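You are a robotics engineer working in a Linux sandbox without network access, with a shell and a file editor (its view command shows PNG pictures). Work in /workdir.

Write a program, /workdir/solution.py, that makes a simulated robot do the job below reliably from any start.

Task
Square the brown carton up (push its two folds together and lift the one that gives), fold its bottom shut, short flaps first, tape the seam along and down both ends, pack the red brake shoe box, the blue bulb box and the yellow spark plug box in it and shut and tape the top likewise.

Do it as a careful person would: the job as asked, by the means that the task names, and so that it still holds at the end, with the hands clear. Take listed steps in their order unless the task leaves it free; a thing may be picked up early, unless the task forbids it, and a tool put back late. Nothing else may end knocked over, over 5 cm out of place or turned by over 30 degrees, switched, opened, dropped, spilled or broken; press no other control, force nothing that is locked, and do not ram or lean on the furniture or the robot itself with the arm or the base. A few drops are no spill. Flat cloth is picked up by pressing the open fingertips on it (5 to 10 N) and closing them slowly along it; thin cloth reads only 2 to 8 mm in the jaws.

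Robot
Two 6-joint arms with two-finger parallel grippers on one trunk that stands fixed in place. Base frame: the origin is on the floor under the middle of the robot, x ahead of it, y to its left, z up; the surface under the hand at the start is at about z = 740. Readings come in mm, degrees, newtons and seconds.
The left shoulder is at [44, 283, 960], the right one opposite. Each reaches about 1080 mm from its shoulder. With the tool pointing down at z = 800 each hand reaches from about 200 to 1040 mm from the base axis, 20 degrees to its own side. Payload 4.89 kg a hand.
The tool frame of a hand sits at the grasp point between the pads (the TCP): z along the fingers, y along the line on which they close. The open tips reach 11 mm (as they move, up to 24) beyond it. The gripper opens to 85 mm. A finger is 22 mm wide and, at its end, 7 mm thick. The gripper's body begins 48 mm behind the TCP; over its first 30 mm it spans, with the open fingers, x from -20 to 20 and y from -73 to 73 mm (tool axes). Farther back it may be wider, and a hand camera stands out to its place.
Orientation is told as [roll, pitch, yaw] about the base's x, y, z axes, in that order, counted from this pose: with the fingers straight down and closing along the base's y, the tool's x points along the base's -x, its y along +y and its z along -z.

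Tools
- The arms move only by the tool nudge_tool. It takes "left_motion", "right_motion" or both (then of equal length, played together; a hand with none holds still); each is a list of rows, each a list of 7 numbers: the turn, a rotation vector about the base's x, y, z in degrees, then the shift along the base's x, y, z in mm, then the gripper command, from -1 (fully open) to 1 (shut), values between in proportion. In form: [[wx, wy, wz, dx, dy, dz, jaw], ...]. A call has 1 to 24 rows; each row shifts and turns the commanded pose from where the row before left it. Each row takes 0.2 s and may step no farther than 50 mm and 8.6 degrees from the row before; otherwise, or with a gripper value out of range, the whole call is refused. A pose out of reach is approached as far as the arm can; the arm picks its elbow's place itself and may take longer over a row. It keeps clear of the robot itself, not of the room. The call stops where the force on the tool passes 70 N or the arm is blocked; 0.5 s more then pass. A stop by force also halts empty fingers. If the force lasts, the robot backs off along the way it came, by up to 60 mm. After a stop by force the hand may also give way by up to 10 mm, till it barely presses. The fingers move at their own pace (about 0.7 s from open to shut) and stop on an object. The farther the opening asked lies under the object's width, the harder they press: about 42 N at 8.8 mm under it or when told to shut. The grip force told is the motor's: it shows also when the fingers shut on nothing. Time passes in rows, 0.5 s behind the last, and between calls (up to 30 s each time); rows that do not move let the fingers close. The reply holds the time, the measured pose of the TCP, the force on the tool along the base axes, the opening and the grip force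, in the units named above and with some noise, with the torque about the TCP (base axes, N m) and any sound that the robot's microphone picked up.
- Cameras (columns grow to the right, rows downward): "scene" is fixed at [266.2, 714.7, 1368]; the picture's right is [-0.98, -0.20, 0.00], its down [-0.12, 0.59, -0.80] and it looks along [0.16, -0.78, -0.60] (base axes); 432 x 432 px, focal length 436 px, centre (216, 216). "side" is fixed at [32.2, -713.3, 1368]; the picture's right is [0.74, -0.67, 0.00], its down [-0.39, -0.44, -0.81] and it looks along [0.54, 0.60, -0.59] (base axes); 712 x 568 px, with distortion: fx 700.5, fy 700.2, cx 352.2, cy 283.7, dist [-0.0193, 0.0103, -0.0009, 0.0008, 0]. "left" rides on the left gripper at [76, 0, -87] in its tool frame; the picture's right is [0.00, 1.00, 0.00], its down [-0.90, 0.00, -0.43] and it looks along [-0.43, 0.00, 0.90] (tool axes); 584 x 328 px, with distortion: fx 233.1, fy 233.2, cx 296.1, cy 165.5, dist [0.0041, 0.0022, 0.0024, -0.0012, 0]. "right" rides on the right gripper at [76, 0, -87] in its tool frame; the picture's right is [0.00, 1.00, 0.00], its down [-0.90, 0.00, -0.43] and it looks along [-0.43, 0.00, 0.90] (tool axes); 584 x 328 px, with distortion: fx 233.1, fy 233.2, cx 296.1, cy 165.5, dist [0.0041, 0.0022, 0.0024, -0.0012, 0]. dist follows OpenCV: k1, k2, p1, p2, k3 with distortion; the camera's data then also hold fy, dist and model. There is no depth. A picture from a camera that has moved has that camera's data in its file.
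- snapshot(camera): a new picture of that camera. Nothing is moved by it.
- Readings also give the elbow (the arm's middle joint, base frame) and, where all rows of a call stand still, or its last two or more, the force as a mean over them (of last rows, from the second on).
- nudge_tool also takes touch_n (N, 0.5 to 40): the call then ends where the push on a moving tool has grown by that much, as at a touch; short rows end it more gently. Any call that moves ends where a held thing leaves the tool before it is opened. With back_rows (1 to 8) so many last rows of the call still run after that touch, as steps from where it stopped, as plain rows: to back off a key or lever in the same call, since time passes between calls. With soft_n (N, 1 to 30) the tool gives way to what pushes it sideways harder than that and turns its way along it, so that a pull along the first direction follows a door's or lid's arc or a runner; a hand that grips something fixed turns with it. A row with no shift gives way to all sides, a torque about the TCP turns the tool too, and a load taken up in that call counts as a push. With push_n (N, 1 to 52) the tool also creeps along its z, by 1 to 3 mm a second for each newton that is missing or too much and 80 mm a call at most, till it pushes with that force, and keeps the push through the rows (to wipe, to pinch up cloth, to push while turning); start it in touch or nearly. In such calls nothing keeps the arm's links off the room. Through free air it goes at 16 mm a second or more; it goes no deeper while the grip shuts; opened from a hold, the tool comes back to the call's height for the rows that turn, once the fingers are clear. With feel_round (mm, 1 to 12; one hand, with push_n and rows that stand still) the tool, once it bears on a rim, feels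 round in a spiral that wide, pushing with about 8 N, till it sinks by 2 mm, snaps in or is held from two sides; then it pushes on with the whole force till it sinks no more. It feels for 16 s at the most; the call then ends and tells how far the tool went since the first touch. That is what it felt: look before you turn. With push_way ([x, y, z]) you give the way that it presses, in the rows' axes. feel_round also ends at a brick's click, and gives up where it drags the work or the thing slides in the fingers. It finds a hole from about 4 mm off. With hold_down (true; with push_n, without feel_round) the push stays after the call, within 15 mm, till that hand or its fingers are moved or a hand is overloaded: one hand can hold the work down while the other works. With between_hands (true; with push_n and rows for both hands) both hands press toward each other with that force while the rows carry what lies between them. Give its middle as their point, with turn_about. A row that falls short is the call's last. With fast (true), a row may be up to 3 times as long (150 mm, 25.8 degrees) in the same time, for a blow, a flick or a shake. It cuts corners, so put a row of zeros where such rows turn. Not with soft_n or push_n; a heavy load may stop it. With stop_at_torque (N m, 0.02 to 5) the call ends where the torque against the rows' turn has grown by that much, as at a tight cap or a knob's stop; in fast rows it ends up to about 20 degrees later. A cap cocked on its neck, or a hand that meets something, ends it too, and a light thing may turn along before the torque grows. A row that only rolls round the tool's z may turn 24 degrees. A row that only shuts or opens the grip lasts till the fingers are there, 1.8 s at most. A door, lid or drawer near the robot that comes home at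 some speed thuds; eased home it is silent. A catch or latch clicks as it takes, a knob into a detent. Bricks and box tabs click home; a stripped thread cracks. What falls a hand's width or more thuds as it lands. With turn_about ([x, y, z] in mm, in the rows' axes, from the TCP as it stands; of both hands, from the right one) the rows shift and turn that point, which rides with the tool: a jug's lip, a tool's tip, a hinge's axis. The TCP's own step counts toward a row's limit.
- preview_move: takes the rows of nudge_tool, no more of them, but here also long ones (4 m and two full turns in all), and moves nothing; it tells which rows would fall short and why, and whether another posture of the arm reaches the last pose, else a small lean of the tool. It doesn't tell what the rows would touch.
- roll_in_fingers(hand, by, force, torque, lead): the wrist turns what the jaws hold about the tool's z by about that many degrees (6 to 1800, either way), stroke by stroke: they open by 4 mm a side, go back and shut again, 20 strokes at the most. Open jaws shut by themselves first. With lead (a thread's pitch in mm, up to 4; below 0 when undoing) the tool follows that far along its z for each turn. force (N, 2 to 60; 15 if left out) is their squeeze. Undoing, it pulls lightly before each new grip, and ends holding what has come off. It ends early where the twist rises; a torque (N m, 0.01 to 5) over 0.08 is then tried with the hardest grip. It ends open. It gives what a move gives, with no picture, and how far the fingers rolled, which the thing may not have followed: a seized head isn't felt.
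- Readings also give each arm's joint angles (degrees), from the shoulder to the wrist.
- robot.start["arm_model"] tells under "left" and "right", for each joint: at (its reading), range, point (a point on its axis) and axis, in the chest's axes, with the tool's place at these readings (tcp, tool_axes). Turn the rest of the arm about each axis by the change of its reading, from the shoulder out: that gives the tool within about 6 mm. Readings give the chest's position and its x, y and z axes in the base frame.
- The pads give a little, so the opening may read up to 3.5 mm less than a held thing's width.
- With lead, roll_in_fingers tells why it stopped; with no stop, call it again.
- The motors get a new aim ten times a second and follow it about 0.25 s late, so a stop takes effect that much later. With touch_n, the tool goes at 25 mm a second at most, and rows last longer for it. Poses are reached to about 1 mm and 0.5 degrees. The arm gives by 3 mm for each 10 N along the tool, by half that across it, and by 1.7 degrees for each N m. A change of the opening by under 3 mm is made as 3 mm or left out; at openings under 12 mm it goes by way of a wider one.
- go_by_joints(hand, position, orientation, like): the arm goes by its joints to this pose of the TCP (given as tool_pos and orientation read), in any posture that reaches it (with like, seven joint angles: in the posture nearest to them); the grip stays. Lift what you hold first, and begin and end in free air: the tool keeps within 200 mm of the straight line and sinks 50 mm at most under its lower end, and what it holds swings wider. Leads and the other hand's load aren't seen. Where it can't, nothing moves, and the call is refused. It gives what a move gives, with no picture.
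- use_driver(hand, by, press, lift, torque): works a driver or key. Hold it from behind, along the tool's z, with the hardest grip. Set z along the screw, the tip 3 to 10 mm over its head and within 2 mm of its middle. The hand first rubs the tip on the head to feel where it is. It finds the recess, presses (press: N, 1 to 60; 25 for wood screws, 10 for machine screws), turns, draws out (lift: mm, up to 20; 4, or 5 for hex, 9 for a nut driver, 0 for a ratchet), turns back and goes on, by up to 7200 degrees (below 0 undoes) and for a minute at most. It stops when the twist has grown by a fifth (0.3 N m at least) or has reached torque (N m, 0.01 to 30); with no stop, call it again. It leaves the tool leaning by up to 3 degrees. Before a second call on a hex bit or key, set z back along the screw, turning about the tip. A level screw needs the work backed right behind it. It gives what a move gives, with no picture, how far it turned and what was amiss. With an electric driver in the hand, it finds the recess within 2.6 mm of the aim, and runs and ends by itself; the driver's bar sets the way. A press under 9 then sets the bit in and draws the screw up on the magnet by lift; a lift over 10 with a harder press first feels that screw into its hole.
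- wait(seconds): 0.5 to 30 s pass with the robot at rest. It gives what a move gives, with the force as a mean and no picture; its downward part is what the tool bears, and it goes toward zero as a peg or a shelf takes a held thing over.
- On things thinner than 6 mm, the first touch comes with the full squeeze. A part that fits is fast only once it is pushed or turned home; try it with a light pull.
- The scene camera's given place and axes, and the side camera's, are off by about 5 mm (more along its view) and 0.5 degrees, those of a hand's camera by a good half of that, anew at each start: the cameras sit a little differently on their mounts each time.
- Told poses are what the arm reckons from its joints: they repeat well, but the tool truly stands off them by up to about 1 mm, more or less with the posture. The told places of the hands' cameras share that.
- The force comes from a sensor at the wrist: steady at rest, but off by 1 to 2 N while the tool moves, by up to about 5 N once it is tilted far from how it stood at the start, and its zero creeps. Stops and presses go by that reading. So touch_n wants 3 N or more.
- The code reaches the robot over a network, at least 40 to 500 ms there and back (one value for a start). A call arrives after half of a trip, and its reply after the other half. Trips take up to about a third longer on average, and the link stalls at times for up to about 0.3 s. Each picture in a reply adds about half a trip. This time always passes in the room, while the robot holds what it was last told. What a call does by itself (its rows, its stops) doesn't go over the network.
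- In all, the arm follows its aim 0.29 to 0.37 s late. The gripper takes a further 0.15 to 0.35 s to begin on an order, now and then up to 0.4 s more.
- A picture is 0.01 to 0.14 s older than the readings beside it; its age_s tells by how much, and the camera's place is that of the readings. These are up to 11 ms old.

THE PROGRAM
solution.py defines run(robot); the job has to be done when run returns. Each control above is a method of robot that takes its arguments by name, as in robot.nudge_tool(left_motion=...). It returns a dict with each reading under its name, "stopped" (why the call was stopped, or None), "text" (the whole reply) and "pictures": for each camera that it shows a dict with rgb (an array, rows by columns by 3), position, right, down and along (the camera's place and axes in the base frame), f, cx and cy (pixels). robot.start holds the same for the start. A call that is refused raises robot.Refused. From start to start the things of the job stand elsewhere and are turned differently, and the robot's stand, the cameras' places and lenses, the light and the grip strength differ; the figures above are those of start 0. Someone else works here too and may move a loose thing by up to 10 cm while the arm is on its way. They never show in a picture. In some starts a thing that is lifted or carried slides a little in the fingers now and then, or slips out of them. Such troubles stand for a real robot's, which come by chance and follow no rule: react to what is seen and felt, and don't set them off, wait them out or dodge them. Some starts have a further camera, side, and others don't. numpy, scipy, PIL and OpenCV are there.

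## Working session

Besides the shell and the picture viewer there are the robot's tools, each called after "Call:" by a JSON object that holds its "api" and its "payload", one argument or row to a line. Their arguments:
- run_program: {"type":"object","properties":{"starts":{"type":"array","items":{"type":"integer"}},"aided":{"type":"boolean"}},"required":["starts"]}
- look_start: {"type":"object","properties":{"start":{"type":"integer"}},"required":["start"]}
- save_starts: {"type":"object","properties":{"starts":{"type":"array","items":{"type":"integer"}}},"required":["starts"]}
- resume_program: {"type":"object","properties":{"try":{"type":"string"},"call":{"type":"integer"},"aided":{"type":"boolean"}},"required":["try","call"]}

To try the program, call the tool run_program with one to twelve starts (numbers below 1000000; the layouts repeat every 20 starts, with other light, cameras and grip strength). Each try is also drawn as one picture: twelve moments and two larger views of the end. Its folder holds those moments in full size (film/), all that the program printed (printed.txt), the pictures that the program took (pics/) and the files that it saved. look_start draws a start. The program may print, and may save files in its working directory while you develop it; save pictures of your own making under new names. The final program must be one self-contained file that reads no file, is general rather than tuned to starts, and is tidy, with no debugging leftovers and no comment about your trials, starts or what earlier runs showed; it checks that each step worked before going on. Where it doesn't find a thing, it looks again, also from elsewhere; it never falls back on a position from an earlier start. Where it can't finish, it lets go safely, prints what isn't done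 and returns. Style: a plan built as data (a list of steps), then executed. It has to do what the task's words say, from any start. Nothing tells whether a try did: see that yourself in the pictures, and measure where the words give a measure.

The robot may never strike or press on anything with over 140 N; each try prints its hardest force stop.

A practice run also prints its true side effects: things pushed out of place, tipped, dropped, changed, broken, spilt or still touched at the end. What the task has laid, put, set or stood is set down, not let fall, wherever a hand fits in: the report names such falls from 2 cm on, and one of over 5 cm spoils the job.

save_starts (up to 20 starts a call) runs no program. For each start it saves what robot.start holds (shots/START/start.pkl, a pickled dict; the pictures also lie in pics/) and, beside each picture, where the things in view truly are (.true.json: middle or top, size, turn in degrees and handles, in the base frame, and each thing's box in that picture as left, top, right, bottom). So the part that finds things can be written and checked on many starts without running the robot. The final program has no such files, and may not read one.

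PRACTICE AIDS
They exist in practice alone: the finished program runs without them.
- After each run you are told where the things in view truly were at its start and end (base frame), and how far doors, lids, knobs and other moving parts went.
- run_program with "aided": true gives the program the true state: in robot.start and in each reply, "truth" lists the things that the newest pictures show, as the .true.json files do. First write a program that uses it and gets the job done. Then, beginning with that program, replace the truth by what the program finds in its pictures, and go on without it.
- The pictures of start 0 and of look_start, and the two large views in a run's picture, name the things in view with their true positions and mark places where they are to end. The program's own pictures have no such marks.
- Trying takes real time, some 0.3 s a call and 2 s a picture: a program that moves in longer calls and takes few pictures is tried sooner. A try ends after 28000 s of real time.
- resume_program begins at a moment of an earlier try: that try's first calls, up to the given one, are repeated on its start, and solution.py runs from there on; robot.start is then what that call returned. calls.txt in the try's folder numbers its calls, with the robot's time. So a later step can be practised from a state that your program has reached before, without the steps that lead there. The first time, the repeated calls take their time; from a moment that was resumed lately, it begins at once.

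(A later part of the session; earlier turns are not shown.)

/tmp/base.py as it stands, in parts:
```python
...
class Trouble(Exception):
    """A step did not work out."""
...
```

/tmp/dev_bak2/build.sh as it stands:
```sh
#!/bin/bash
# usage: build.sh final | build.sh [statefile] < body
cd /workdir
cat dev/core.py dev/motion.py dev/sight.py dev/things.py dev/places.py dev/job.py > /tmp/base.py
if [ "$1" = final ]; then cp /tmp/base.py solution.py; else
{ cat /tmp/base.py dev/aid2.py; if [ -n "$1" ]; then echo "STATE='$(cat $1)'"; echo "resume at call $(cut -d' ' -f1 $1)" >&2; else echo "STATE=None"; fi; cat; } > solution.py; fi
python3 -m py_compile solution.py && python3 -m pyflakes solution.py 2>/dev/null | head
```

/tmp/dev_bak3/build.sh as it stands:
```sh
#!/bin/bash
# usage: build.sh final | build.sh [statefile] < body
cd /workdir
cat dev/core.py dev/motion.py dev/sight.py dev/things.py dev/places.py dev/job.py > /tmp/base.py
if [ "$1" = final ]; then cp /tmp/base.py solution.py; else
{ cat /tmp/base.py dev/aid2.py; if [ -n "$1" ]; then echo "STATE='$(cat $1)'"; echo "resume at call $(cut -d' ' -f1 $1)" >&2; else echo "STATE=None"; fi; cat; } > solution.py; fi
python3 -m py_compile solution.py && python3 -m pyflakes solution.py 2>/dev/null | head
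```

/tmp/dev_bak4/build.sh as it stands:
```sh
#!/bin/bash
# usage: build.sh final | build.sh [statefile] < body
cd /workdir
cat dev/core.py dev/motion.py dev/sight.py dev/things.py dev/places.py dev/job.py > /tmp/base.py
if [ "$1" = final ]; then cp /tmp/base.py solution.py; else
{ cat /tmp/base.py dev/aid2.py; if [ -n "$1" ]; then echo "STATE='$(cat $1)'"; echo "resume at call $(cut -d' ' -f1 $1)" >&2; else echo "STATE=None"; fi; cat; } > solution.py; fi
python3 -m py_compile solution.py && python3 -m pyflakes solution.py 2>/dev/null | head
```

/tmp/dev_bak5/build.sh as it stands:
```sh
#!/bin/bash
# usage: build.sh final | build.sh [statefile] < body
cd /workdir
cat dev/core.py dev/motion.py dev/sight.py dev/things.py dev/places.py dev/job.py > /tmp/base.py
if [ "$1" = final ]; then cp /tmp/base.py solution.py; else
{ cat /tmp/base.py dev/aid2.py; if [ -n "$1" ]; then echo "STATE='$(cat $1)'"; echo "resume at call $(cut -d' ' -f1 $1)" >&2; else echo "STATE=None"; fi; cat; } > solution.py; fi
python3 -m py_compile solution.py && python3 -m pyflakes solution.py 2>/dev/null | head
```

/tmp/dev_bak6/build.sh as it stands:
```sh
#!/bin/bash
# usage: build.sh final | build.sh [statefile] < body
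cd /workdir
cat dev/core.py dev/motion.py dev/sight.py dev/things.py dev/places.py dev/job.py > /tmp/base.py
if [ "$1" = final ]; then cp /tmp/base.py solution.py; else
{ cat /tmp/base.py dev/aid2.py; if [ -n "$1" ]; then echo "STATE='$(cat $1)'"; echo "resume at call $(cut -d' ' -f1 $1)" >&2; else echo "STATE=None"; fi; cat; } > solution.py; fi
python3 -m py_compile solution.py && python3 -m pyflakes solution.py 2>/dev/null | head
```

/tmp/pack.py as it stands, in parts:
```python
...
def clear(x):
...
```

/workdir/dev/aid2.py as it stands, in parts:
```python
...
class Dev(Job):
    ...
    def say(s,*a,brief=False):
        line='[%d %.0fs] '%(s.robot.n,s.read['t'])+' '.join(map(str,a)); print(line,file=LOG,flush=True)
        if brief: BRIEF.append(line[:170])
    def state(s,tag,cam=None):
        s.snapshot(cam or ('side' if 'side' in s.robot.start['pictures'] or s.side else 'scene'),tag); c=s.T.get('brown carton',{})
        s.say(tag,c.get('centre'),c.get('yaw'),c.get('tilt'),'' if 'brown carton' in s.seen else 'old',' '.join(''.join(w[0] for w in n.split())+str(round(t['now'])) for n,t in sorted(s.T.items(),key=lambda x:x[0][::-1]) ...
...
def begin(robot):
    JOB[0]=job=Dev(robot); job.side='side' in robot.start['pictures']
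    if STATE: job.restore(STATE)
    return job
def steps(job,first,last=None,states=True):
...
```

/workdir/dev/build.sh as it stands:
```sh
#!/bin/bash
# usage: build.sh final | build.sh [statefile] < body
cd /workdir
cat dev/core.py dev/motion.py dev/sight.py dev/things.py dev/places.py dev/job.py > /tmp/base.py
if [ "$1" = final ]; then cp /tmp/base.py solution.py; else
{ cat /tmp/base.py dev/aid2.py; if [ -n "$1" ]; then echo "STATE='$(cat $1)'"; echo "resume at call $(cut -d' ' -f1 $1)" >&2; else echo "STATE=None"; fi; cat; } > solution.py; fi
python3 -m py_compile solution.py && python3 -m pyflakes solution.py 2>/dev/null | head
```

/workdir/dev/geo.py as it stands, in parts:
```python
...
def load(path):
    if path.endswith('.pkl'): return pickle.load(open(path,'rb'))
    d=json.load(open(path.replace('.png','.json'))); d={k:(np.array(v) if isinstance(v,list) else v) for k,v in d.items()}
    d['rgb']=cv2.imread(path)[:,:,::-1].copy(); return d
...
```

```bash
cd /workdir; cat dev/things.py
```

```text
# ---------------------------------------------------------------- the things and the ways to handle them

CARD = 3.5
LONG, SHORT, FLAP = 240.0, 170.0, 85.0
LONG_HINGE, SHORT_HINGE = 50.5, 47.0
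BOTTOM, TOP = 0, 1
SHORT_FLAPS, LONG_FLAPS = 0, 1
ROLL_WITH_END_UP = {BOTTOM: 180, TOP: 0}
RIM_HEIGHT = {BOTTOM: 2 * LONG_HINGE + FLAP, TOP: 2 * LONG_HINGE + CARD}
# Card springs back: how far each pair of flaps is pushed (less over the packed boxes), and where it then rests.
PUSHED_TO = {(BOTTOM, SHORT_FLAPS): 133, (TOP, SHORT_FLAPS): 110, (BOTTOM, LONG_FLAPS): 90, (TOP, LONG_FLAPS): 90}
RESTS_AT = {(BOTTOM, SHORT_FLAPS): 88, (TOP, SHORT_FLAPS): 71, (BOTTOM, LONG_FLAPS): 53, (TOP, LONG_FLAPS): 53}
# From this angle on, one long flap keeps the short flaps down.
COVERING = 55
# The flat carton's angle, and how far each hand is sent into its fold to squeeze it.
FLAT, OVERLAP = 3, 16.0
# The angles at which its walls may come to rest once they have been lifted.
LEANS = (FLAT, 15, 28, 41, 54, 67, 90)
FOOTPRINT = cuboid(np.linspace(-124, 124, 7), np.linspace(-89, 89, 5), (0,))

# The gun's frame: x along the handle toward the head, y toward the roll, z along the roller's axis.
GUN = [('handle', np.vstack([cuboid((-55, 76), (-11, 11), (-10, 10)), cuboid((-55, 76), (-5, 5), (-16, 16))])),
       ('roll', drum(130.5, 26, 53, (-24, 24)))]
GUN_TOP = [('handle', drum(130.5, 26, 35.5, (26,)))]
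GUN_BOTTOM = [('handle', drum(130.5, 26, 35.5, (-25,))),
              ('metal', vec((55, -12, -27), (55, 43, -27), (160, 43, -27), (237, -27, -27), (230, -35, -27)))]
GUN_HEIGHT, GUN_NOSE, HANDLE_WIDTH, HANDLE_END = 29.0, 243.0, 22.0, vec(-38, 0, 0)
# It lies on its plate; after a fall it may also lie on its back, or stand on edge. For each posture: the gun's pose
# over its place, the parts that are seen from above, and the width of its handle.
ON_PLATE, ON_BACK, ON_ROLL, ON_ROLLER = range(4)
POSTURES = [(pose(GUN_HEIGHT * Z), GUN + GUN_TOP, HANDLE_WIDTH),
            (pose(21 * Z, rot(Y, -4) @ rot(X, 180)), GUN + GUN_BOTTOM, HANDLE_WIDTH),
            (pose(31 * Z, rot(Y, -22) @ rot(X, -90)), GUN, 32.0), (pose(18 * Z, rot(Y, -7) @ rot(X, 90)), GUN, 32.0)]
HANGING_SPHERES = vec((0, 0, 75, 45), (0, 0, 185, 85), (0, 0, 270, 70))
# What the camera of the hand that holds it sees: the sides of the handle; the edges of the plate, roll and handle.
SIDES_APART, SIDES_HEIGHT = 22.4, 10.0
CROSSING_EDGES = [cuboid((54.8,), range(27, 36, 2), (-25,)), drum(130.5, 26, 55, (-23.5,))[9:11],
                  cuboid((68,), range(-6, 7, 2), (16,))]
GUN_SPHERES = vec((-42, 0, 0, 20), (-10, 0, 0, 20), (22, 0, 0, 20), (131, 26, 0, 59), (192, -13, 0, 34),
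                  (224, -26, 16, 20), (224, -26, -16, 20))
# The hand leans back from the head: so the pads lie slantwise on the handle, and the roller can be pressed on
# harder before the handle levers them open. Where the elbow does not allow that lean, there are lesser ones.
GUN_GRIPS = [aim((57, 0, 4), X * sind(a) - Z * cosd(a), -X) for a in range(30, -1, -2)]
GUN_HOLD = GUN_GRIPS[0]
# Slid and swung this far, the end of the handle blocks the camera's view.
BLOCKING_HOLD = pose((42, 0, 4), rot(Y, -12) @ GUN_HOLD[:3, :3])
ROLLER, ROLLER_RADIUS = vec(235, -33, 0), 12.5

BOARD_HEIGHT = 18.0
LEAFLET_FOOT = pose((-96, 0, 0), rot(Y, 27))
LEAFLET = [('paper', place(LEAFLET_FOOT, cuboid((0,), (-210, 210), (0, 297))))]
BOX_SIZES = {'red': (115, 56, 36), 'blue': (78, 46, 44), 'yellow': (90, 28, 27)}
# Where each box goes so that the hand fits in beside it: x, y, yaw and roll in the carton, and the grip's offset.
PACKING = {'red': (-53, -11, -56, -5, 14), 'blue': (57, -18, -127, 8, 8), 'yellow': (-3, 32, 139, -8, -20)}


def leaning_parts(angle):
    """The carton on its lower long wall, with its short walls lifted by `angle` toward +x."""
    lower = cuboid((-121, 121), (-134, 134), (2,))
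    return [('card', np.vstack([lower, lower + (SHORT * cosd(angle), 0, max(SHORT * sind(angle) - 2, 7))]))]


def carton_parts(roll, folds):
    """The panels of the squared carton over its place on the table; x runs along the long walls.

    `folds[end, kind, side]` are the angles of the flaps."""
    panels = []
    for kind, (out, across, half, wide, hinge) in enumerate(((X, Y, LONG / 2, SHORT / 2, SHORT_HINGE),
                                                             (Y, X, SHORT / 2, LONG / 2, LONG_HINGE))):
        for side in (0, 1):
            axes = np.array([(2 * side - 1) * out, across, Z])
            panels.append(cuboid((half, half + CARD), (-wide - CARD, wide + CARD), (-hinge, hinge)) @ axes)
            for end in (BOTTOM, TOP):
                flap = place(pose((half, 0, hinge), rot(Y, -folds[end, kind, side])),
                             cuboid((0, CARD), (-wide, wide), (0, FLAP)))
                panels.append(flap * (1, 1, 2 * end - 1) @ axes)
    turned = np.array(panels) @ rot(X, roll).T
    return [('open card', panel - turned[..., 2].min() * Z) for panel in turned]


def middle_height(roll, folds):
    return carton_parts(roll, folds)[0][1][:, 2].mean()


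def block_round(T, parts):
    corners = np.vstack([points for _, points in parts])
    return Block(T @ pose((corners.min(0) + corners.max(0)) / 2), np.ptp(corners, axis=0) / 2)


def riding(spheres, grip):
    """Spheres of a held thing, in the frame of the tool that stands at `grip` in the thing's frame."""
    return np.column_stack([place(inv(grip), spheres[:, :3]), spheres[:, 3]])


def backed(T, distance):
    return T @ pose((0, 0, -distance))


def fingertips(point, outward, lean, width, up=Z):
    """The hand leaning from `up` toward `outward`, camera outside, the inner edge of both tips at `point`."""
    T = aim(point, -up * cosd(lean) - outward * sind(lean), outward)
    return T @ pose((FINGER / 2, 0, -tip_length(width)))


def squaring_hands(angle, mirrored):
    """Hand poses at the low fold and at the rising fold, in the frame of the carton's lower long wall.

    On its way up the second hand takes one finger off the fold, raises it and swings it over the top wall.
    Pressing with that one, it holds the carton by itself."""
    lean = np.clip(angle - 65, 0, 30)
    squeeze = OVERLAP * np.interp(angle, (8, 15, 25), (1, 0.5, 0))
    rise = 22 * sind(lean)
    low = vec(-121 + squeeze + rise * cosd(angle) - np.interp(angle, (20, 70), (0, 3)), 0, 1 + rise)
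    tilt, twist = np.interp(angle, (42, 66), (0, 30)), np.interp(angle, (34, 42, 66, 88), (0, -8, -8, 60))
    depth = np.interp(angle, (0, 30, 86, 93, 100, 112, 135), (15, 22, 22, 32, 32, 28, 26.5))
    height = max(1, 2 * CARD + SHORT * sind(angle) - depth)
    at_corner = SHORT * cosd(angle) + CARD * sind(angle) - (depth - CARD) * sind(tilt) * sind(twist)
    on_wall = ((height - CARD) * cosd(angle) + CARD) / sind(angle) if angle > 60 else at_corner
    high = vec(120 + max(at_corner, on_wall) - squeeze, 22 - 18 * sind(tilt), height)
    turned = pose(high, rot(Z, -twist) @ rot(X, -tilt)) @ fingertips(vec(0, -25, 0), X, 0, 50)
    hands = np.array([fingertips(low, -X, lean, 60), turned])
    return MIRROR @ hands @ MIRROR if mirrored else hands


def clamp_hands(height, tilt, gap_mm):
    """Hand poses on the two end walls at a height over the carton's place, tilted about its length."""
    return np.array([fingertips(s * X * (LONG / 2 + CARD + gap_mm) + height * Z, s * X, 30, 70, rot(X, tilt) @ Z)
                     for s in (-1, 1)])


def flap_hands(kind, angle, gap_mm=0.0):
    """Hand poses on two facing flaps folded in by `angle`, from the middle of the long flaps' hinges (the rim)."""
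    axis, half, height = (Y, SHORT / 2, 0) if kind == LONG_FLAPS else (X, LONG / 2, SHORT_HINGE - LONG_HINGE)
    radius = np.interp(angle, (0, 60), (70, 60))
    lean = np.interp(angle, (0, 60, 90, 135), (12, 24, 24, 24) if kind == LONG_FLAPS else (6, 16, 18, 12))
    out = half - radius * sind(angle) + (CARD + gap_mm) * cosd(angle)
    up = height + radius * cosd(angle) + (CARD + gap_mm) * sind(angle)
    return np.array([fingertips(s * out * axis + up * Z, s * axis, lean, 50) for s in (-1, 1)])


def keeping_hand(up):
    """The hand that keeps both short flaps down, a finger on each, beside the long flap on the rim's +y side."""
    return fingertips(vec(0, 22, up), Y, 6, WIDE)


def gun_at(along, up, lean):
    """The gun's pose with its roller's axis at (along, up) from the rim, rolling toward the rim's +x."""
    return aim(vec(along, 0, up), Y, X * sind(lean) - Z * cosd(lean)) @ pose(-ROLLER)


def holding_hand(along, stagger, radius, lean, angle=90):
    """The pose (from the rim) and the opening that keep a fingertip on the same spot of each long flap as it shuts.

    The spots are `radius` from the hinges and `stagger` before and behind `along`, so that the hand can lean aside."""
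    across = SHORT / 2 - radius * sind(angle) + CARD * cosd(angle)
    width = min(2 * np.hypot(stagger, across) - 7, WIDE)
    middle = vec(along, 0, radius * cosd(angle) + CARD * sind(angle))
    return fingertips(middle, -unit((across, stagger, 0)), lean, width) @ pose(-FINGER * X), width


AT_END, ON_SEAM = LONG / 2 + CARD + ROLLER_RADIUS, CARD + ROLLER_RADIUS
# The roller's straight runs: from and to (along, up), the way that it presses, and the gun's lean.
FIRST_END = ((-AT_END, -56), (-AT_END, -4), (1, 0), 5)
SEAM = ((-117, ON_SEAM), (120, ON_SEAM), (0, -1), -20)
SECOND_END = ((AT_END, -6), (AT_END, -56), (-1, 0), -60)
# Its stops in free air, as along, up and lean.
GUN_ARRIVES = (-AT_END - 30, -8, -2)
ROUND_FIRST_EDGE = [(-AT_END - 12, -4, 5), (-AT_END - 12, 32, -4)]
ROUND_SECOND_EDGE = [(120, ON_SEAM + 12, -20), (AT_END + 16, ON_SEAM + 8, -45), (AT_END + 16, -6, -60)]
GUN_LEAVES = [(AT_END + 10, -48, -56), (AT_END + 16, 10, -50), (AT_END + 20, 110, -35)]
# The other hand holds the flaps shut till the roller is on them, and steadies the carton for the second end.
FIRST_HOLD, FIRST_HOLD_UNTIL = (80, 29, 62, 45), -78
SECOND_HOLD, SECOND_HOLD_FROM = (-85, 0, 44, 15), 80


def box_grip(hue, size):
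    """The tool's pose in a box's frame."""
    return pose((PACKING[hue][4], 0, size[2] / 2 + tip_length(size[1]) - 20), DOWN)


def packed_pose(hue, size, way):
    """A box's pose just over the floor of the upright carton, in one of four mirrored layouts."""
    x, y, yaw, roll, _ = PACKING[hue]
    T = pose((x, y, 2 * CARD + 3 + size[2] / 2 + size[1] / 2 * sind(abs(roll))), rot(Z, yaw) @ rot(X, roll))
    return pose(R=rot(Z, 180 * (way // 2))) @ (MIRROR @ T @ MIRROR if way % 2 else T)


def seen_hold(picture, tool):
    """How the gun sits in the fingers. The handle's width tells how near it is to the camera and roughly where it
    points; the edges that cross the picture farther off tell the rest."""
    middle = int(picture.K[0, 2])
    slope = np.abs(ndimage.gaussian_filter(picture.rgb @ vec(1, -1, 0), (1, 1.2), order=(0, 1))) + 1e-3
    red = cv2.morphologyEx(picture.hues['red'][:205], cv2.MORPH_CLOSE, np.ones((1, 25), np.uint8)) > 0.5
    outline = {side: 20 + np.argmin(red[:, middle + 20 * side::side], 1) for side in (-1, 1)}
    across = ndimage.median_filter(outline[-1] + outline[1], 15)
    if across[-1] > 160:
        return BLOCKING_HOLD
    rows = np.arange(40 + np.argmax(across[:130]), len(red))

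    def edge(side):
        rough = np.polyval(stats.siegelslopes(outline[side][rows], rows), rows).clip(20, 200).round().astype(int)
        near = rough[:, None] + np.arange(-4, 5)
        return stats.siegelslopes(np.average(near, 1, slope[rows[:, None], middle + side * near] ** 4), rows)

    widths = np.add(edge(-1), edge(1))
    depths = {row: picture.K[0, 0] * SIDES_APART / np.polyval(widths, row) for row in (55, 170)}
    near, far = (place(inv(tool), picture.on_ray((middle, row), depth)) * (1, 0, 1) for row, depth in depths.items())
    sides = aim(near, cross(far - near, Y), far - near)
    turns, slides = np.arange(-5, 5, 0.15), np.arange(0, 65, 0.7)
    guns = (np.array([sides @ pose(R=rot(Y, a)) for a in turns])[:, None]
            @ np.array([pose((x, 0, -SIDES_HEIGHT)) for x in slides]))
    to_orange = np.clip(-ndimage.gaussian_filter(picture.blueness, 1.2, order=(1, 0)), 0, 0.12)
    score = sum(picture.sample(to_orange, place(tool @ guns, points)).mean(-1) for points in CROSSING_EDGES)
    return inv(guns.reshape(-1, 4, 4)[np.argmax(score - 0.002 * turns[:, None] ** 2)])


class Ground:
    """A map of the table top: how far each spot is from the edge and from anything that lies on it."""
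    CELL, HEIGHT = 5.0, 75.0
    CORNER = vec(100, -1150, TABLE)

    def __init__(self, pictures, carton, gun):
        cells = self.CORNER + self.CELL * np.stack([*np.mgrid[:250, :380], np.zeros((250, 380))], -1)
        green = np.max([p.sample(p.hues['table'] * (p.light > -0.7), cells) for p in pictures], 0) > 0.6
        green = ndimage.binary_opening(ndimage.binary_closing(green), iterations=2)
        labels, _ = ndimage.label(ndimage.binary_opening(green, np.ones((13, 13))))
        areas = np.bincount(labels[labels > 0])
        spots = cells[np.isin(labels, np.flatnonzero(areas > areas.max() / 8))]
        (x, y), size, yaw = cv2.minAreaRect(np.float32(spots[:, :2]))
        self.table = Block(flat_pose(x, y, yaw, TABLE - 100), (size[0] / 2, size[1] / 2, 100))
        self.front, self.back = np.percentile(spots[:, 0], (0.2, 99.8))
        taken = ~green & (self.table.distance(cells - 100 * Z) < -15) & (carton.distance(cells + 5 * Z) > 14)
        taken = ndimage.binary_opening(taken) | (gun.distance(cells + GUN_HEIGHT * Z) < 0)
        self.free = self.CELL * (ndimage.distance_transform_edt(~taken) - ndimage.distance_transform_edt(taken))

    def beside(self, points):
        index = np.nan_to_num((points - self.CORNER)[..., :2]) / self.CELL
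        return ndimage.map_coordinates(self.free, np.moveaxis(index, -1, 0), order=1, mode='nearest')

    def distance(self, points):
        beside, over = self.beside(points), points[..., 2] - TABLE - self.HEIGHT
        return np.hypot(np.maximum(beside, 0), np.maximum(over, 0)) + np.minimum(np.maximum(beside, over), 0)

    def overhang(self, frames, outline):
        """For each frame, how far a footprint sticks out over the table's edge."""
        return np.maximum(self.table.distance(place(frames, outline) - 100 * Z).max(-1), 0)

    def room_for(self, frames, outline):
        return np.minimum(self.beside(place(frames, outline)).min(-1), 45 - 0.8 * self.overhang(frames, outline))


class Thing:
    """Something on the table: its painted parts over a level pose, and where it was last seen."""
    hand = 'right'

    def __init__(self, name, parts, hue, area, least, spin):
        self.name, self.parts, self.hue, self.area, self.least, self.spin = name, parts, hue, area, least, spin
        self.place = self.shape = None

    def reshape(self, *shape):
        self.shape = shape

    def shapes(self):
        """The shapes in which it may be found, the likeliest first."""
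        return [self.shape or ()]

    def twins(self, T):
        """The poses that look the same as T."""
        return [T]

    def looks(self):
        return self.parts

    def corners(self):
        return np.vstack([points for _, points in self.parts])

    def middle(self):
        """Where, on the table, the middle of its patch of colour lies."""
        return self.parts[0][1].mean(0) * (1, 1, 0)

    def distance(self, points):
        return np.min([block_round(self.place, [part]).distance(points) for part in self.parts], 0)

    def best_fit(self, pictures, within):
        """The best pose no farther than `within` from the last, the weight that it covers and how well it fits."""
        height = TABLE + 0.7 * self.corners()[:, 2].max()
        patches = [T for p in pictures for T in p.patches(self.hue, height, *self.area)]
        seeds = [T @ pose(-self.middle()) for T in spun(patches, self.spin)]
        if self.place is not None:
            seeds = [self.place] + [T for T in seeds if apart(T, self.place)[0] < within]
        return fit(pictures, self.looks(), seeds, np.clip(np.ptp(self.corners()[:, 0]) / 12, 8, 30))

    def spot(self, pictures, within=140, shapes=None):
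        """Find it in whichever shape fits best; the first has the benefit of the doubt. False if none fits."""
        before, found = self.shape or (), []
        for i, shape in enumerate(shapes or self.shapes()):
            self.reshape(*shape)
            T, total, quality = self.best_fit(pictures, within)
            if quality >= self.least:
                found.append((total * (1 if i else 1.03), T, shape))
        if not found:
            self.reshape(*before)
            return False
        _, T, shape = max(found, key=lambda f: f[0])
        self.reshape(*shape)
        self.place = T if self.place is None else min(self.twins(T), key=lambda twin: apart(twin, self.place)[1])
        return True


class Carton(Thing):
    """Leaning at first, by an angle that is FLAT when it lies folded; then a square tube, rolled about its length."""

    def __init__(self):
        super().__init__('carton', None, 'card', (1.5e4, 3e5), 0.55, 90)
        self.reshape(FLAT, -90, np.zeros((2, 2, 2)))
        self.maybe = []

    def reshape(self, *shape):
        self.shape = self.lean, self.roll, self.folds = shape
        self.parts = carton_parts(self.roll, self.folds) if self.lean == 90 else leaning_parts(self.lean)

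    def shapes(self):
        return [self.shape] + [s for s in self.maybe if not all(map(np.array_equal, s, self.shape))]

    def folded(self, flaps, angle):
        """Its shape with some flaps, an index into its folds, at another angle."""
        folds = self.folds.copy()
        folds[flaps] = angle
        return self.lean, self.roll, folds

    def twins(self, T):
        return [T, T @ pose(2 * self.middle(), rot(Z, 180))]

    def middle(self):
        return block_round(pose(), self.parts).T[:3, 3] * (1, 1, 0)

    def distance(self, points):
        return block_round(self.place, self.parts).distance(points)

    def rim(self, end):
        return self.place @ pose(RIM_HEIGHT[end] * Z)

    def tell_sides(self, pictures):
        """The flat carton's outline is the same both ways round: the slots between its upper flaps tell which."""
        def slot_depth(T):
            depths = []
            for v, p in itertools.product((*range(-125, -55, 10), *range(65, 135, 10)), pictures):
                across = place(T, [(u, v, 11) for u in np.arange(38, 63)])
                if p.sample(p.hues['card'], across[[0, -1]]).min() > 0.5:
                    light = p.sample(p.light, across)
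                    depths.append(np.median(light) - light.min())
            return np.mean(depths or [0])

        self.place = max(self.twins(self.place), key=slot_depth)

    def align_seam(self, end, picture):
        """Correct its place by the dark line between the shut long flaps, unless tape hides that."""
        places = self.place @ flat_pose(*cuboid((0,), np.linspace(-14, 14, 57), np.linspace(-5, 5, 41)).T, z=0)
        line = cuboid(np.arange(-116, 117, 4), (0,), (RIM_HEIGHT[end] + CARD,))
        seam, *sides = (place(places, line + d * Y) for d in (0, -4, 4))
        card, light = (np.minimum(*[picture.sample(layer, points) for points in sides])
                       for layer in (picture.hues['card'] * picture.clear, picture.light))
        darkness = (card * np.clip(light - picture.sample(picture.light, seam), 0, 0.3)).mean(1)
        if darkness.max() > 0.07:
            self.place = places[np.argmax(darkness)]

    def tape_seen(self, end, pictures):
        """For the first end, the seam and the second end: the share that is more orange than the card beside it."""
        def yellowness(picture, points):
            return -picture.sample(picture.blueness, place(self.rim(end), points), np.nan)

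        runs = [cuboid((s * (LONG / 2 + CARD),), (0,), np.arange(-30, -5, 4)) for s in (-1, 1)]
        shares = []
        for points, facing in ((runs[0], -X), (cuboid(np.arange(-110, 111, 10), (0,), (CARD,)), Z), (runs[1], X)):
            gains = [np.fmax(yellowness(p, points + 9 * Y), yellowness(p, points - 9 * Y))
                     - np.fmin(yellowness(p, points + 48 * Y), yellowness(p, points - 48 * Y))
                     for p in pictures if (place(inv(self.rim(end)), p.told[:3, 3]) - points[0]) @ facing > 20]
            shares.append(np.mean(np.any(np.array(gains) > 0.12, 0)))
        return shares


class Loose(Thing):
    """A thing to be picked up. `grip` is the tool's pose in the thing's frame to take it with, `hold` the one that it
    is held with, and `home` where it was first taken from."""
    grip = hold = home = None

    def way_up(self):
        """The tool's poses from taking it to holding it; it may turn in the fingers up to the fourth."""
        taken = pose(self.hold[:3, 3], self.grip[:3, :3])
        body = self.place @ self.body
        return [body @ T @ blend(taken, self.hold, min(i / 3, 1)) for i, T in enumerate(self.lifted())]


class Gun(Loose):
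    opening, squeeze, spheres, best_hold = 45.0, SHUT, GUN_SPHERES, GUN_HOLD

    def __init__(self):
        super().__init__('tape gun', None, 'red', (1500, 6000), 0.4, 180)
        self.reshape(ON_PLATE)

    def reshape(self, posture):
        self.shape, self.posture = (posture,), posture
        self.body, parts, self.width = POSTURES[posture]
        self.parts, self.least = moved(self.body, parts), 0.4 if posture == ON_PLATE else 0.5

    def shapes(self):
        postures = [ON_PLATE] if self.home is None else range(len(POSTURES))
        return [(p,) for p in sorted(postures, key=lambda p: p != self.posture)]

    def lifted(self):
        """Held level, its weight would turn it in the fingers: so the handle is drawn up about the nose till the gun
        hangs head down, well over the table. The nose is only pulled nearer where the arm would not reach."""
        pull = np.clip(np.linalg.norm((place(self.place, GUN_NOSE * X) - SHOULDER)[:2]) - 700, 0, 120)
        nose = vec(GUN_NOSE, 0, -GUN_HEIGHT)
        return [pose(nose + (-pull * (a / 70) ** 2, 0, up), rot(Y, a)) @ pose(-nose)
                for a, up in ((0, 0), (12, 0), (24, 0), (36, 0), (48, 14), (60, 30), (70, 95))]

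    def best_fit(self, pictures, within):
        """It may have fallen far. A red box looks much like its handle, so the head has to fit by itself as well."""
        T, total, quality = super().best_fit(pictures, np.inf)
        return T, total, quality and min(quality, agreement(pictures, moved(T, self.parts[1:]))[1] + 0.1)

    def fetching(self, lean, turn):
        """Tool poses that take it by the end of its handle, draw it up till it hangs, stand it on its nose at its home,
        and lay it down there: on its plate or, if it is on edge, on its roll, from where it is tipped over."""
        def at_end(at, posture, lean, turn):
            return backed(at @ pose(place(POSTURES[posture][0], HANDLE_END), rot(Y, lean) @ rot(Z, turn) @ DOWN), 15)

        def laid(a):
            at = home @ pose((length * (1 - sind(a)), 0, 8 + (length - 25) * cosd(a) / cosd(first)))
            return at_end(at, ON_ROLL if on_edge else ON_PLATE, -30 * cosd(a), turn + 180 * other_way)

        on_edge, other_way = self.posture in (ON_ROLL, ON_ROLLER), self.posture in (ON_BACK, ON_ROLLER)
        home, first = (self.home @ flat_pose(35, 45, 10, 0), 18) if on_edge else (self.home @ pose(30 * X), 6)
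        length = GUN_NOSE - HANDLE_END[0]
        tipping = [home @ pose((0, -27, 6), rot(X, a)) @ pose(27 * Y) @ inv(home) @ laid(90) for a in (15, 30, 45, 55)]
        taking = [at_end(shifted(self.place, up * Z), self.posture, a, turn) for up, a in ((0, lean), (350, 0))]
        return [*taking, *map(laid, np.linspace(first, 90, 12)), *tipping * on_edge]

    def spot(self, pictures, within=140, shapes=None):
        if not super().spot(pictures, within, shapes):
            return False
        elbow = joints_for(self.hand, self.place @ self.body @ np.array(GUN_GRIPS))[:, 2]
        self.grip = GUN_GRIPS[np.argmin(np.maximum(np.nan_to_num(elbow, nan=180), JOINT_RANGE[2, 1] - 5))]
        return True


class Box(Loose):
    """A box that lies on the board, the table or the carton's floor; on its back, unless it has fallen."""
    hand = 'left'

    def __init__(self, hue):
        super().__init__(hue + ' box', None, hue, (250, 1.1e4), 0.35, 360)
        self.reshape(BOARD_HEIGHT, False)

    def reshape(self, *shape):
        self.shape = self.level, self.on_side = shape
        self.size = vec(*BOX_SIZES[self.hue])[[0, 2, 1] if self.on_side else [0, 1, 2]]
        self.body = pose((self.level + self.size[2] / 2) * Z)
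        self.parts = [(self.hue, place(self.body, centred(self.size)))]
        self.grip = self.best_hold = box_grip(self.hue, self.size)
        self.width, self.opening, self.squeeze = np.minimum(self.size[1] + vec(0, 26, -9), WIDE)
        radius = np.hypot(*self.size[1:]) / 2
        self.spheres = np.array([(x, 0, 0, radius) for x in np.linspace(-1, 1, 3) * (self.size[0] - radius) / 2])

    def shapes(self):
        sides = [False] if self.home is None else [False, True]
        return [self.shape] + [s for s in itertools.product((BOARD_HEIGHT, 0), sides) if s != self.shape]

    def twins(self, T):
        return spun([T], 180)

    def lifted(self):
        return [pose(up * Z) for up in range(0, 121, 30)]

    def looks(self):
        """Its colour has to end where the box does."""
        return [('not ' + self.hue, place(self.body, centred(self.size + 24)))] + self.parts

    def spot(self, pictures, within=140, shapes=None):
        """A box that is still at its place also lies as it did. Of any other, one picture does not tell the height."""
        before = self.place
        if shapes is None and before is not None:
            if super().spot(pictures, within, [self.shape]) and apart(before, self.place)[0] < 12:
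                return True
            self.place = before
            if len(pictures) == 1:
                return False
        return super().spot(pictures, within, shapes)
```

```bash
cd /workdir; dev/build.sh <<'E'
def run(robot):
    global lifting_hands
    job=begin(robot); steps(job,0,1)
    k=int(abs(robot.start['left_tool_pos'][0])*10)%4
    real=lifting_hands; mv=Dev.move; pf=Dev.push_folds; st={'n':0,'big':0}
    def push(s):
        st['n']+=1; s.say('PUSH',st['n'],'lean',s.carton.lean,'mode',k,brief=True); s.state('q%d'%s.robot.n); pf(s)
    def move(s,paths,**o):
        if st['n']==1 and len(paths)==2 and np.ndim(list(paths.values())[0])==3 and len(list(paths.values())[0])>40 and k<2:
            n=(29,45)[k]; mv(s,{h:p[:n] for h,p in paths.items()},**o); raise Trouble('injected')
        if st['n']==1 and len(paths)==1 and np.ndim(list(paths.values())[0])==3 and len(list(paths.values())[0])==20 and k>=2:
            n=(2,8)[k-2]; mv(s,{h:p[:n] for h,p in paths.items()},**o); raise Trouble('injected')
        mv(s,paths,**o)
    Dev.push_folds=push; Dev.move=move
    BRIEF.clear(); steps(job,1,2)
E
python3 - <<'E'
import pickle,glob
for n in range(20):
    try:
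        s=pickle.load(open(f'/workdir/shots/{n}/start.pkl','rb')); print(n,s['left_tool_pos'],int(abs(s['left_tool_pos'][0])*10)%4)
    except Exception as e: print(n,e)
E
```

```text
0 [647.1, 214.9, 993.1] 3
1 [515.7, 220.3, 1087.8] 1
2 [642.1, 197.6, 1054.7] 1
3 [626.1, 200.3, 1005.0] 1
4 [552.0, 97.5, 984.9] 0
5 [606.8, 172.6, 1054.8] 0
6 [549.4, 110.2, 990.0] 2
7 [701.3, 391.9, 1039.9] 1
8 [688.7, 264.8, 1034.1] 3
9 [550.8, 103.3, 1077.5] 0
10 [550.3, 105.4, 1045.0] 3
11 [548.5, 118.1, 1088.8] 1
12 [531.0, 178.8, 1029.5] 2
13 [540.0, 150.7, 1065.1] 0
14 [582.1, 170.4, 1024.6] 1
15 [595.7, 184.7, 1052.3] 1
16 [554.9, 241.4, 995.5] 1
17 [639.2, 301.1, 1072.6] 0
18 [537.2, 160.2, 1015.9] 0
19 [629.2, 216.6, 1052.7] 0
```

Call:
{"api": "run_program", "payload": {
  "starts": [4,1,6,8],
  "aided": true
}}

```text
start 4: the program ran to its end; ended at 179 s after 71 calls; force stops 0; side effects: none; picture: runs/066_start4/film.png
truly, at the start (base frame, mm): red brake shoe box middle [474.0, 174.0, 776.0], turned -45.0 degrees; brown carton inside top [293.0, -199.0, 828.0], turned -76.0 degrees; blue bulb box middle [407.0, 115.0, 780.0], turned -49.0 degrees; yellow spark plug box middle [343.0, 59.0, 771.0], turned -52.0 degrees; spares board middle [407.0, 115.0, 749.0], turned -49.0 degrees; carton leaflet middle [772.0, -300.0, 873.0], turned -108.0 degrees; brown carton right top flap middle [472.0, -367.0, 745.0], turned to -0.0 degrees (shut 90.0, open 0.0); brown carton back top flap middle [467.0, -332.0, 752.0], turned to 0.0 degrees (shut 90.0, open 0.0); water tub middle [766.0, 200.0, 767.0], turned -90.0 degrees; brown carton right wall middle [384.0, -388.0, 745.0], turned to 2.0 degrees (shut 90.0, open 0.0); brown carton back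 wall middle [376.0, -354.0, 752.0], turned to 178.0 degrees (shut 90.0, open 0.0); red tape gun middle [430.0, -648.0, 769.0], turned -7.0 degrees; brown carton left top flap middle [416.0, -133.0, 749.0], turned to 0.0 degrees (shut 90.0, open 0.0); brown carton front top flap middle [428.0, -167.0, 742.0], turned to 0.0 degrees (shut 90.0, open 0.0); brown carton right bottom flap middle [297.0, -409.0, 745.0], turned to -0.0 degrees (shut 90.0, open 0.0); brown carton back bottom flap middle [285.0, -376.0, 752.0], turned to 0.0 degrees (shut 90.0, open 0.0)
truly, at the end (base frame, mm): brown carton middle [478.0, -262.0, 742.0], turned -90.0 degrees; red brake shoe box middle [474.0, 174.0, 776.0], turned -45.0 degrees; blue bulb box middle [407.0, 115.0, 780.0], turned -49.0 degrees; yellow spark plug box middle [343.0, 59.0, 771.0], turned -52.0 degrees; brown carton back bottom flap middle [385.0, -262.0, 916.0], turned to -0.2 degrees (shut 90.0, open 0.0); brown carton back wall middle [478.0, -261.0, 915.0], turned to 89.9 degrees (shut 90.0, open 0.0); brown carton right wall middle [479.0, -383.0, 829.0], turned to 90.1 degrees (shut 90.0, open 0.0); brown carton right top flap middle [569.0, -382.0, 828.0], turned to 1.0 degrees (shut 90.0, open 0.0); brown carton right bottom flap middle [389.0, -383.0, 828.0], turned to 1.0 degrees (shut 90.0, open 0.0); brown carton back top flap middle [572.0, -261.0, 916.0], turned to -0.8 degrees (shut 90.0, open 0.0); brown carton left bottom flap middle [388.0, -140.0, 829.0], turned to 0.2 degrees (shut 90.0, open 0.0); brown carton left wall middle [478.0, -140.0, 829.0], turned to 90.1 degrees (shut 90.0, open 0.0); brown carton left top flap middle [568.0, -140.0, 829.0], turned to 0.4 degrees (shut 90.0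, open 0.0); brown carton front bottom flap middle [385.0, -262.0, 742.0], turned to 0.8 degrees (shut 90.0, open 0.0); red tape gun middle [430.0, -648.0, 769.0], turned -7.0 degrees; carton leaflet middle [772.0, -300.0, 873.0], turned -108.0 degrees
truly, parts that move: brown carton right top flap turns from 90 (shut) to 0 (open) degrees: -0 at the start, -0 to 1.1 on the way, 1 at the end; brown carton back top flap turns from 90 (shut) to 0 (open) degrees: 0 at the start, -0.9 to 0 on the way, -0.8 at the end; brown carton right wall turns from 90 (shut) to 0 (open) degrees: 2 at the start, 2 to 135 on the way, 90.1 at the end; brown carton back wall turns from 90 (shut) to 0 (open) degrees: 178 at the start, 45 to 178 on the way, 89.9 at the end; brown carton left top flap turns from 90 (shut) to 0 (open) degrees: 0 at the start, 0 to 0.4 on the way, 0.4 at the end; brown carton front top flap turns from 90 (shut) to 0 (open) degrees: 0 at the start, 0 to 0.1 on the way, 0.1 at the end; brown carton right bottom flap turns from 90 (shut) to 0 (open) degrees: -0 at the start, -0 to 1.1 on the way, 1 at the end; brown carton back bottom flap turns from 90 (shut) to 0 (open) degrees: 0 at the start, -0.2 to 0 on the way, -0.2 at the end
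[19 39s] all done

start 1: the program ran to its end; ended at 192 s after 73 calls; force stops 0; side effects: none; picture: runs/066_start1/film.png
truly, at the start (base frame, mm): brown carton middle [333.0, -137.0, 742.0], turned -90.0 degrees; red brake shoe box middle [521.0, 117.0, 776.0], turned -102.0 degrees; brown carton inside top [288.0, -137.0, 828.0], turned -90.0 degrees; blue bulb box middle [434.0, 141.0, 780.0], turned -106.0 degrees; yellow spark plug box middle [352.0, 164.0, 771.0], turned -109.0 degrees; carton leaflet middle [793.0, -309.0, 873.0], turned -96.0 degrees; spares board middle [434.0, 141.0, 749.0], turned -106.0 degrees; brown carton back top flap middle [426.0, -308.0, 752.0], turned to 0.0 degrees (shut 90.0, open 0.0); brown carton right top flap middle [421.0, -343.0, 745.0], turned to -0.0 degrees (shut 90.0, open 0.0); red tape gun middle [441.0, -565.0, 769.0], turned -2.0 degrees; water tub middle [766.0, 300.0, 767.0], turned -90.0 degrees; brown carton front top flap middle [427.0, -138.0, 742.0], turned to 0.0 degrees (shut 90.0, open 0.0); brown carton back wall middle [332.0, -307.0, 752.0], turned to 178.0 degrees (shut 90.0, open 0.0); brown carton right wall middle [331.0, -343.0, 745.0], turned to 2.0 degrees (shut 90.0, open 0.0)
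truly, at the end (base frame, mm): brown carton middle [527.0, -263.0, 742.0], turned -90.0 degrees; red brake shoe box middle [521.0, 117.0, 776.0], turned -102.0 degrees; blue bulb box middle [434.0, 141.0, 780.0], turned -106.0 degrees; yellow spark plug box middle [352.0, 164.0, 771.0], turned -109.0 degrees; brown carton back bottom flap middle [433.0, -263.0, 915.0], turned to 0.0 degrees (shut 90.0, open 0.0); brown carton back wall middle [527.0, -262.0, 915.0], turned to 89.9 degrees (shut 90.0, open 0.0); brown carton right wall middle [527.0, -384.0, 829.0], turned to 90.1 degrees (shut 90.0, open 0.0); brown carton right bottom flap middle [437.0, -385.0, 828.0], turned to -0.0 degrees (shut 90.0, open 0.0); brown carton right top flap middle [617.0, -384.0, 828.0], turned to -0.0 degrees (shut 90.0, open 0.0); brown carton back top flap middle [620.0, -262.0, 915.0], turned to 0.0 degrees (shut 90.0, open 0.0); brown carton left bottom flap middle [436.0, -141.0, 829.0], turned to 0.0 degrees (shut 90.0, open 0.0); brown carton left wall middle [526.0, -140.0, 829.0], turned to 90.1 degrees (shut 90.0, open 0.0); red tape gun middle [441.0, -565.0, 769.0], turned -2.0 degrees; brown carton left top flap middle [616.0, -140.0, 829.0], turned to 0.0 degrees (shut 90.0, open 0.0); brown carton front bottom flap middle [433.0, -263.0, 742.0], turned to 0.1 degrees (shut 90.0, open 0.0); carton leaflet middle [793.0, -309.0, 873.0], turned -96.0 degrees
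truly, parts that move: brown carton back top flap turns from 90 (shut) to 0 (open) degrees: 0 at the start, 0 to 0 on the way, 0 at the end; brown carton right top flap turns from 90 (shut) to 0 (open) degrees: -0 at the start, -0 to -0 on the way, -0 at the end; brown carton front top flap turns from 90 (shut) to 0 (open) degrees: 0 at the start, 0 to 0.1 on the way, 0.1 at the end; brown carton back wall turns from 90 (shut) to 0 (open) degrees: 178 at the start, 45 to 178 on the way, 89.9 at the end; brown carton right wall turns from 90 (shut) to 0 (open) degrees: 2 at the start, 2 to 135 on the way, 90.1 at the end; brown carton left top flap turns from 90 (shut) to 0 (open) degrees: 0 at the start, 0 to 0 on the way, 0 at the end; brown carton left wall turns from 90 (shut) to 0 (open) degrees: 2 at the start, 2 to 135 on the way, 90.1 at the end; brown carton right bottom flap turns from 90 (shut) to 0 (open) degrees: -0 at the start, -0 to -0 on the way, -0 at the end
[19 38s] all done

start 6: the program ran to its end; ended at 190 s after 72 calls; force stops 0; side effects: none; picture: runs/066_start6/film.png
truly, at the start (base frame, mm): brown carton middle [376.0, -216.0, 742.0], turned -28.0 degrees; red brake shoe box middle [401.0, 241.0, 776.0], turned -19.0 degrees; brown carton inside top [355.0, -255.0, 828.0], turned -28.0 degrees; blue bulb box middle [366.0, 158.0, 780.0], turned -23.0 degrees; yellow spark plug box middle [334.0, 79.0, 771.0], turned -26.0 degrees; spares board middle [366.0, 158.0, 749.0], turned -23.0 degrees; brown carton back bottom flap middle [483.0, -378.0, 752.0], turned to 0.0 degrees (shut 90.0, open 0.0); water tub middle [766.0, 250.0, 767.0], turned -90.0 degrees; brown carton back wall middle [526.0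, -295.0, 752.0], turned to 178.0 degrees (shut 90.0, open 0.0); carton leaflet middle [811.0, -206.0, 873.0], turned -83.0 degrees; brown carton right top flap middle [599.0, -231.0, 745.0], turned to -0.0 degrees (shut 90.0, open 0.0); red tape gun middle [432.0, -598.0, 769.0], turned -9.0 degrees; brown carton front top flap middle [419.0, -133.0, 742.0], turned to 0.0 degrees (shut 90.0, open 0.0); brown carton left top flap middle [386.0, -120.0, 749.0], turned to 0.0 degrees (shut 90.0, open 0.0); brown carton back top flap middle [570.0, -211.0, 752.0], turned to 0.0 degrees (shut 90.0, open 0.0); yellow duster middle [609.0, -793.0, 762.0], its own corners [[669.0, -770.0, 745.0], [715.0, -834.0, 757.0], [559.0, -734.0, 783.0], [605.0, -703.0, 741.0]], 20% lying open
truly, at the end (base frame, mm): brown carton middle [520.0, -234.0, 742.0], turned -76.0 degrees; red brake shoe box middle [401.0, 241.0, 776.0], turned -19.0 degrees; blue bulb box middle [366.0, 158.0, 780.0], turned -23.0 degrees; yellow spark plug box middle [334.0, 79.0, 771.0], turned -26.0 degrees; brown carton back wall middle [520.0, -233.0, 915.0], turned to 89.7 degrees (shut 90.0, open 0.0); brown carton right wall middle [549.0, -352.0, 829.0], turned to 90.3 degrees (shut 90.0, open 0.0); brown carton back top flap middle [611.0, -211.0, 915.0], turned to 0.0 degrees (shut 90.0, open 0.0); brown carton right bottom flap middle [462.0, -373.0, 829.0], turned to -0.0 degrees (shut 90.0, open 0.0); brown carton right top flap middle [636.0, -331.0, 829.0], turned to -0.0 degrees (shut 90.0, open 0.0); brown carton back bottom flap middle [429.0, -255.0, 915.0], turned to 0.0 degrees (shut 90.0, open 0.0); brown carton left wall middle [492.0, -115.0, 829.0], turned to 90.3 degrees (shut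 90.0, open 0.0); brown carton left top flap middle [579.0, -94.0, 829.0], turned to 0.0 degrees (shut 90.0, open 0.0); brown carton left bottom flap middle [404.0, -136.0, 829.0], turned to 0.0 degrees (shut 90.0, open 0.0); brown carton front bottom flap middle [429.0, -256.0, 742.0], turned to 0.1 degrees (shut 90.0, open 0.0); red tape gun middle [432.0, -598.0, 769.0], turned -9.0 degrees; carton leaflet middle [811.0, -206.0, 873.0], turned -83.0 degrees
truly, parts that move: brown carton back bottom flap turns from 90 (shut) to 0 (open) degrees: 0 at the start, 0 to 0 on the way, 0 at the end; brown carton back wall turns from 90 (shut) to 0 (open) degrees: 178 at the start, 45 to 178 on the way, 89.7 at the end; brown carton right top flap turns from 90 (shut) to 0 (open) degrees: -0 at the start, -0 to -0 on the way, -0 at the end; brown carton front top flap turns from 90 (shut) to 0 (open) degrees: 0 at the start, 0 to 0.2 on the way, 0.2 at the end; brown carton left top flap turns from 90 (shut) to 0 (open) degrees: 0 at the start, 0 to 0 on the way, 0 at the end; brown carton back top flap turns from 90 (shut) to 0 (open) degrees: 0 at the start, 0 to 0 on the way, 0 at the end; brown carton front bottom flap turns from 90 (shut) to 0 (open) degrees: 0 at the start, 0 to 0.1 on the way, 0.1 at the end; brown carton left wall turns from 90 (shut) to 0 (open) degrees: 2 at the start, 2 to 135 on the way, 90.3 at the end
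[20 41s] all done

start 8: the program ran to its end; ended at 178 s after 76 calls; force stops 0; side effects: none; picture: runs/066_start8/film.png
truly, at the start (base frame, mm): red brake shoe box middle [429.0, 83.0, 776.0], turned 141.0 degrees; brown carton inside top [375.0, -171.0, 828.0], turned -88.0 degrees; blue bulb box middle [489.0, 150.0, 780.0], turned 138.0 degrees; yellow spark plug box middle [546.0, 213.0, 771.0], turned 134.0 degrees; brown carton back top flap middle [519.0, -336.0, 752.0], turned to 0.0 degrees (shut 90.0, open 0.0); brown carton right top flap middle [517.0, -371.0, 745.0], turned to -0.0 degrees (shut 90.0, open 0.0); brown carton back wall middle [426.0, -339.0, 752.0], turned to 178.0 degrees (shut 90.0, open 0.0); brown carton front top flap middle [513.0, -166.0, 742.0], turned to 0.0 degrees (shut 90.0, open 0.0); brown carton right wall middle [427.0, -374.0, 745.0], turned to 2.0 degrees (shut 90.0, open 0.0); water tub middle [816.0, 250.0, 767.0], turned -90.0 degrees; brown carton left top flap middle [508.0, -131.0, 749.0], turned to 0.0 degrees (shut 90.0, open 0.0); brown carton left wall middle [418.0, -134.0, 749.0], turned to 2.0 degrees (shut 90.0, open 0.0); carton leaflet middle [844.0, -120.0, 873.0], turned -96.0 degrees; brown carton back bottom flap middle [332.0, -343.0, 752.0], turned to 0.0 degrees (shut 90.0, open 0.0); brown carton right bottom flap middle [337.0, -378.0, 745.0], turned to -0.0 degrees (shut 90.0, open 0.0); spares board middle [489.0, 150.0, 749.0], turned 138.0 degrees
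truly, at the end (base frame, mm): brown carton middle [561.0, -259.0, 742.0], turned -86.0 degrees; red brake shoe box middle [429.0, 83.0, 776.0], turned 141.0 degrees; blue bulb box middle [489.0, 150.0, 780.0], turned 138.0 degrees; yellow spark plug box middle [546.0, 213.0, 771.0], turned 134.0 degrees; brown carton back bottom flap middle [468.0, -263.0, 915.0], turned to 0.0 degrees (shut 90.0, open 0.0); brown carton back wall middle [561.0, -257.0, 915.0], turned to 89.4 degrees (shut 90.0, open 0.0); brown carton right wall middle [570.0, -379.0, 829.0], turned to 90.6 degrees (shut 90.0, open 0.0); brown carton right bottom flap middle [480.0, -385.0, 829.0], turned to -0.0 degrees (shut 90.0, open 0.0); brown carton right top flap middle [659.0, -373.0, 829.0], turned to -0.0 degrees (shut 90.0, open 0.0); brown carton back top flap middle [655.0, -250.0, 915.0], turned to 0.0 degrees (shut 90.0, open 0.0); brown carton left bottom flap middle [463.0, -142.0, 829.0], turned to -0.0 degrees (shut 90.0, open 0.0); brown carton left wall middle [553.0, -136.0, 829.0], turned to 90.6 degrees (shut 90.0, open 0.0); brown carton left top flap middle [643.0, -130.0, 829.0], turned to -0.0 degrees (shut 90.0, open 0.0); red tape gun middle [487.0, -609.0, 769.0], turned -6.0 degrees; brown carton front bottom flap middle [468.0, -265.0, 742.0], turned to 0.3 degrees (shut 90.0, open 0.0); brown carton front top flap middle [655.0, -252.0, 742.0], turned to 0.1 degrees (shut 90.0, open 0.0)
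truly, parts that move: brown carton back top flap turns from 90 (shut) to 0 (open) degrees: 0 at the start, 0 to 0 on the way, 0 at the end; brown carton right top flap turns from 90 (shut) to 0 (open) degrees: -0 at the start, -0 to -0 on the way, -0 at the end; brown carton back wall turns from 90 (shut) to 0 (open) degrees: 178 at the start, 45 to 178 on the way, 89.4 at the end; brown carton front top flap turns from 90 (shut) to 0 (open) degrees: 0 at the start, 0 to 0.1 on the way, 0.1 at the end; brown carton right wall turns from 90 (shut) to 0 (open) degrees: 2 at the start, 2 to 135 on the way, 90.6 at the end; brown carton left top flap turns from 90 (shut) to 0 (open) degrees: 0 at the start, 0 to 0 on the way, -0 at the end; brown carton left wall turns from 90 (shut) to 0 (open) degrees: 2 at the start, 2 to 135 on the way, 90.6 at the end; brown carton back bottom flap turns from 90 (shut) to 0 (open) degrees: 0 at the start, 0 to 0 on the way, 0 at the end
[20 38s] all done
```

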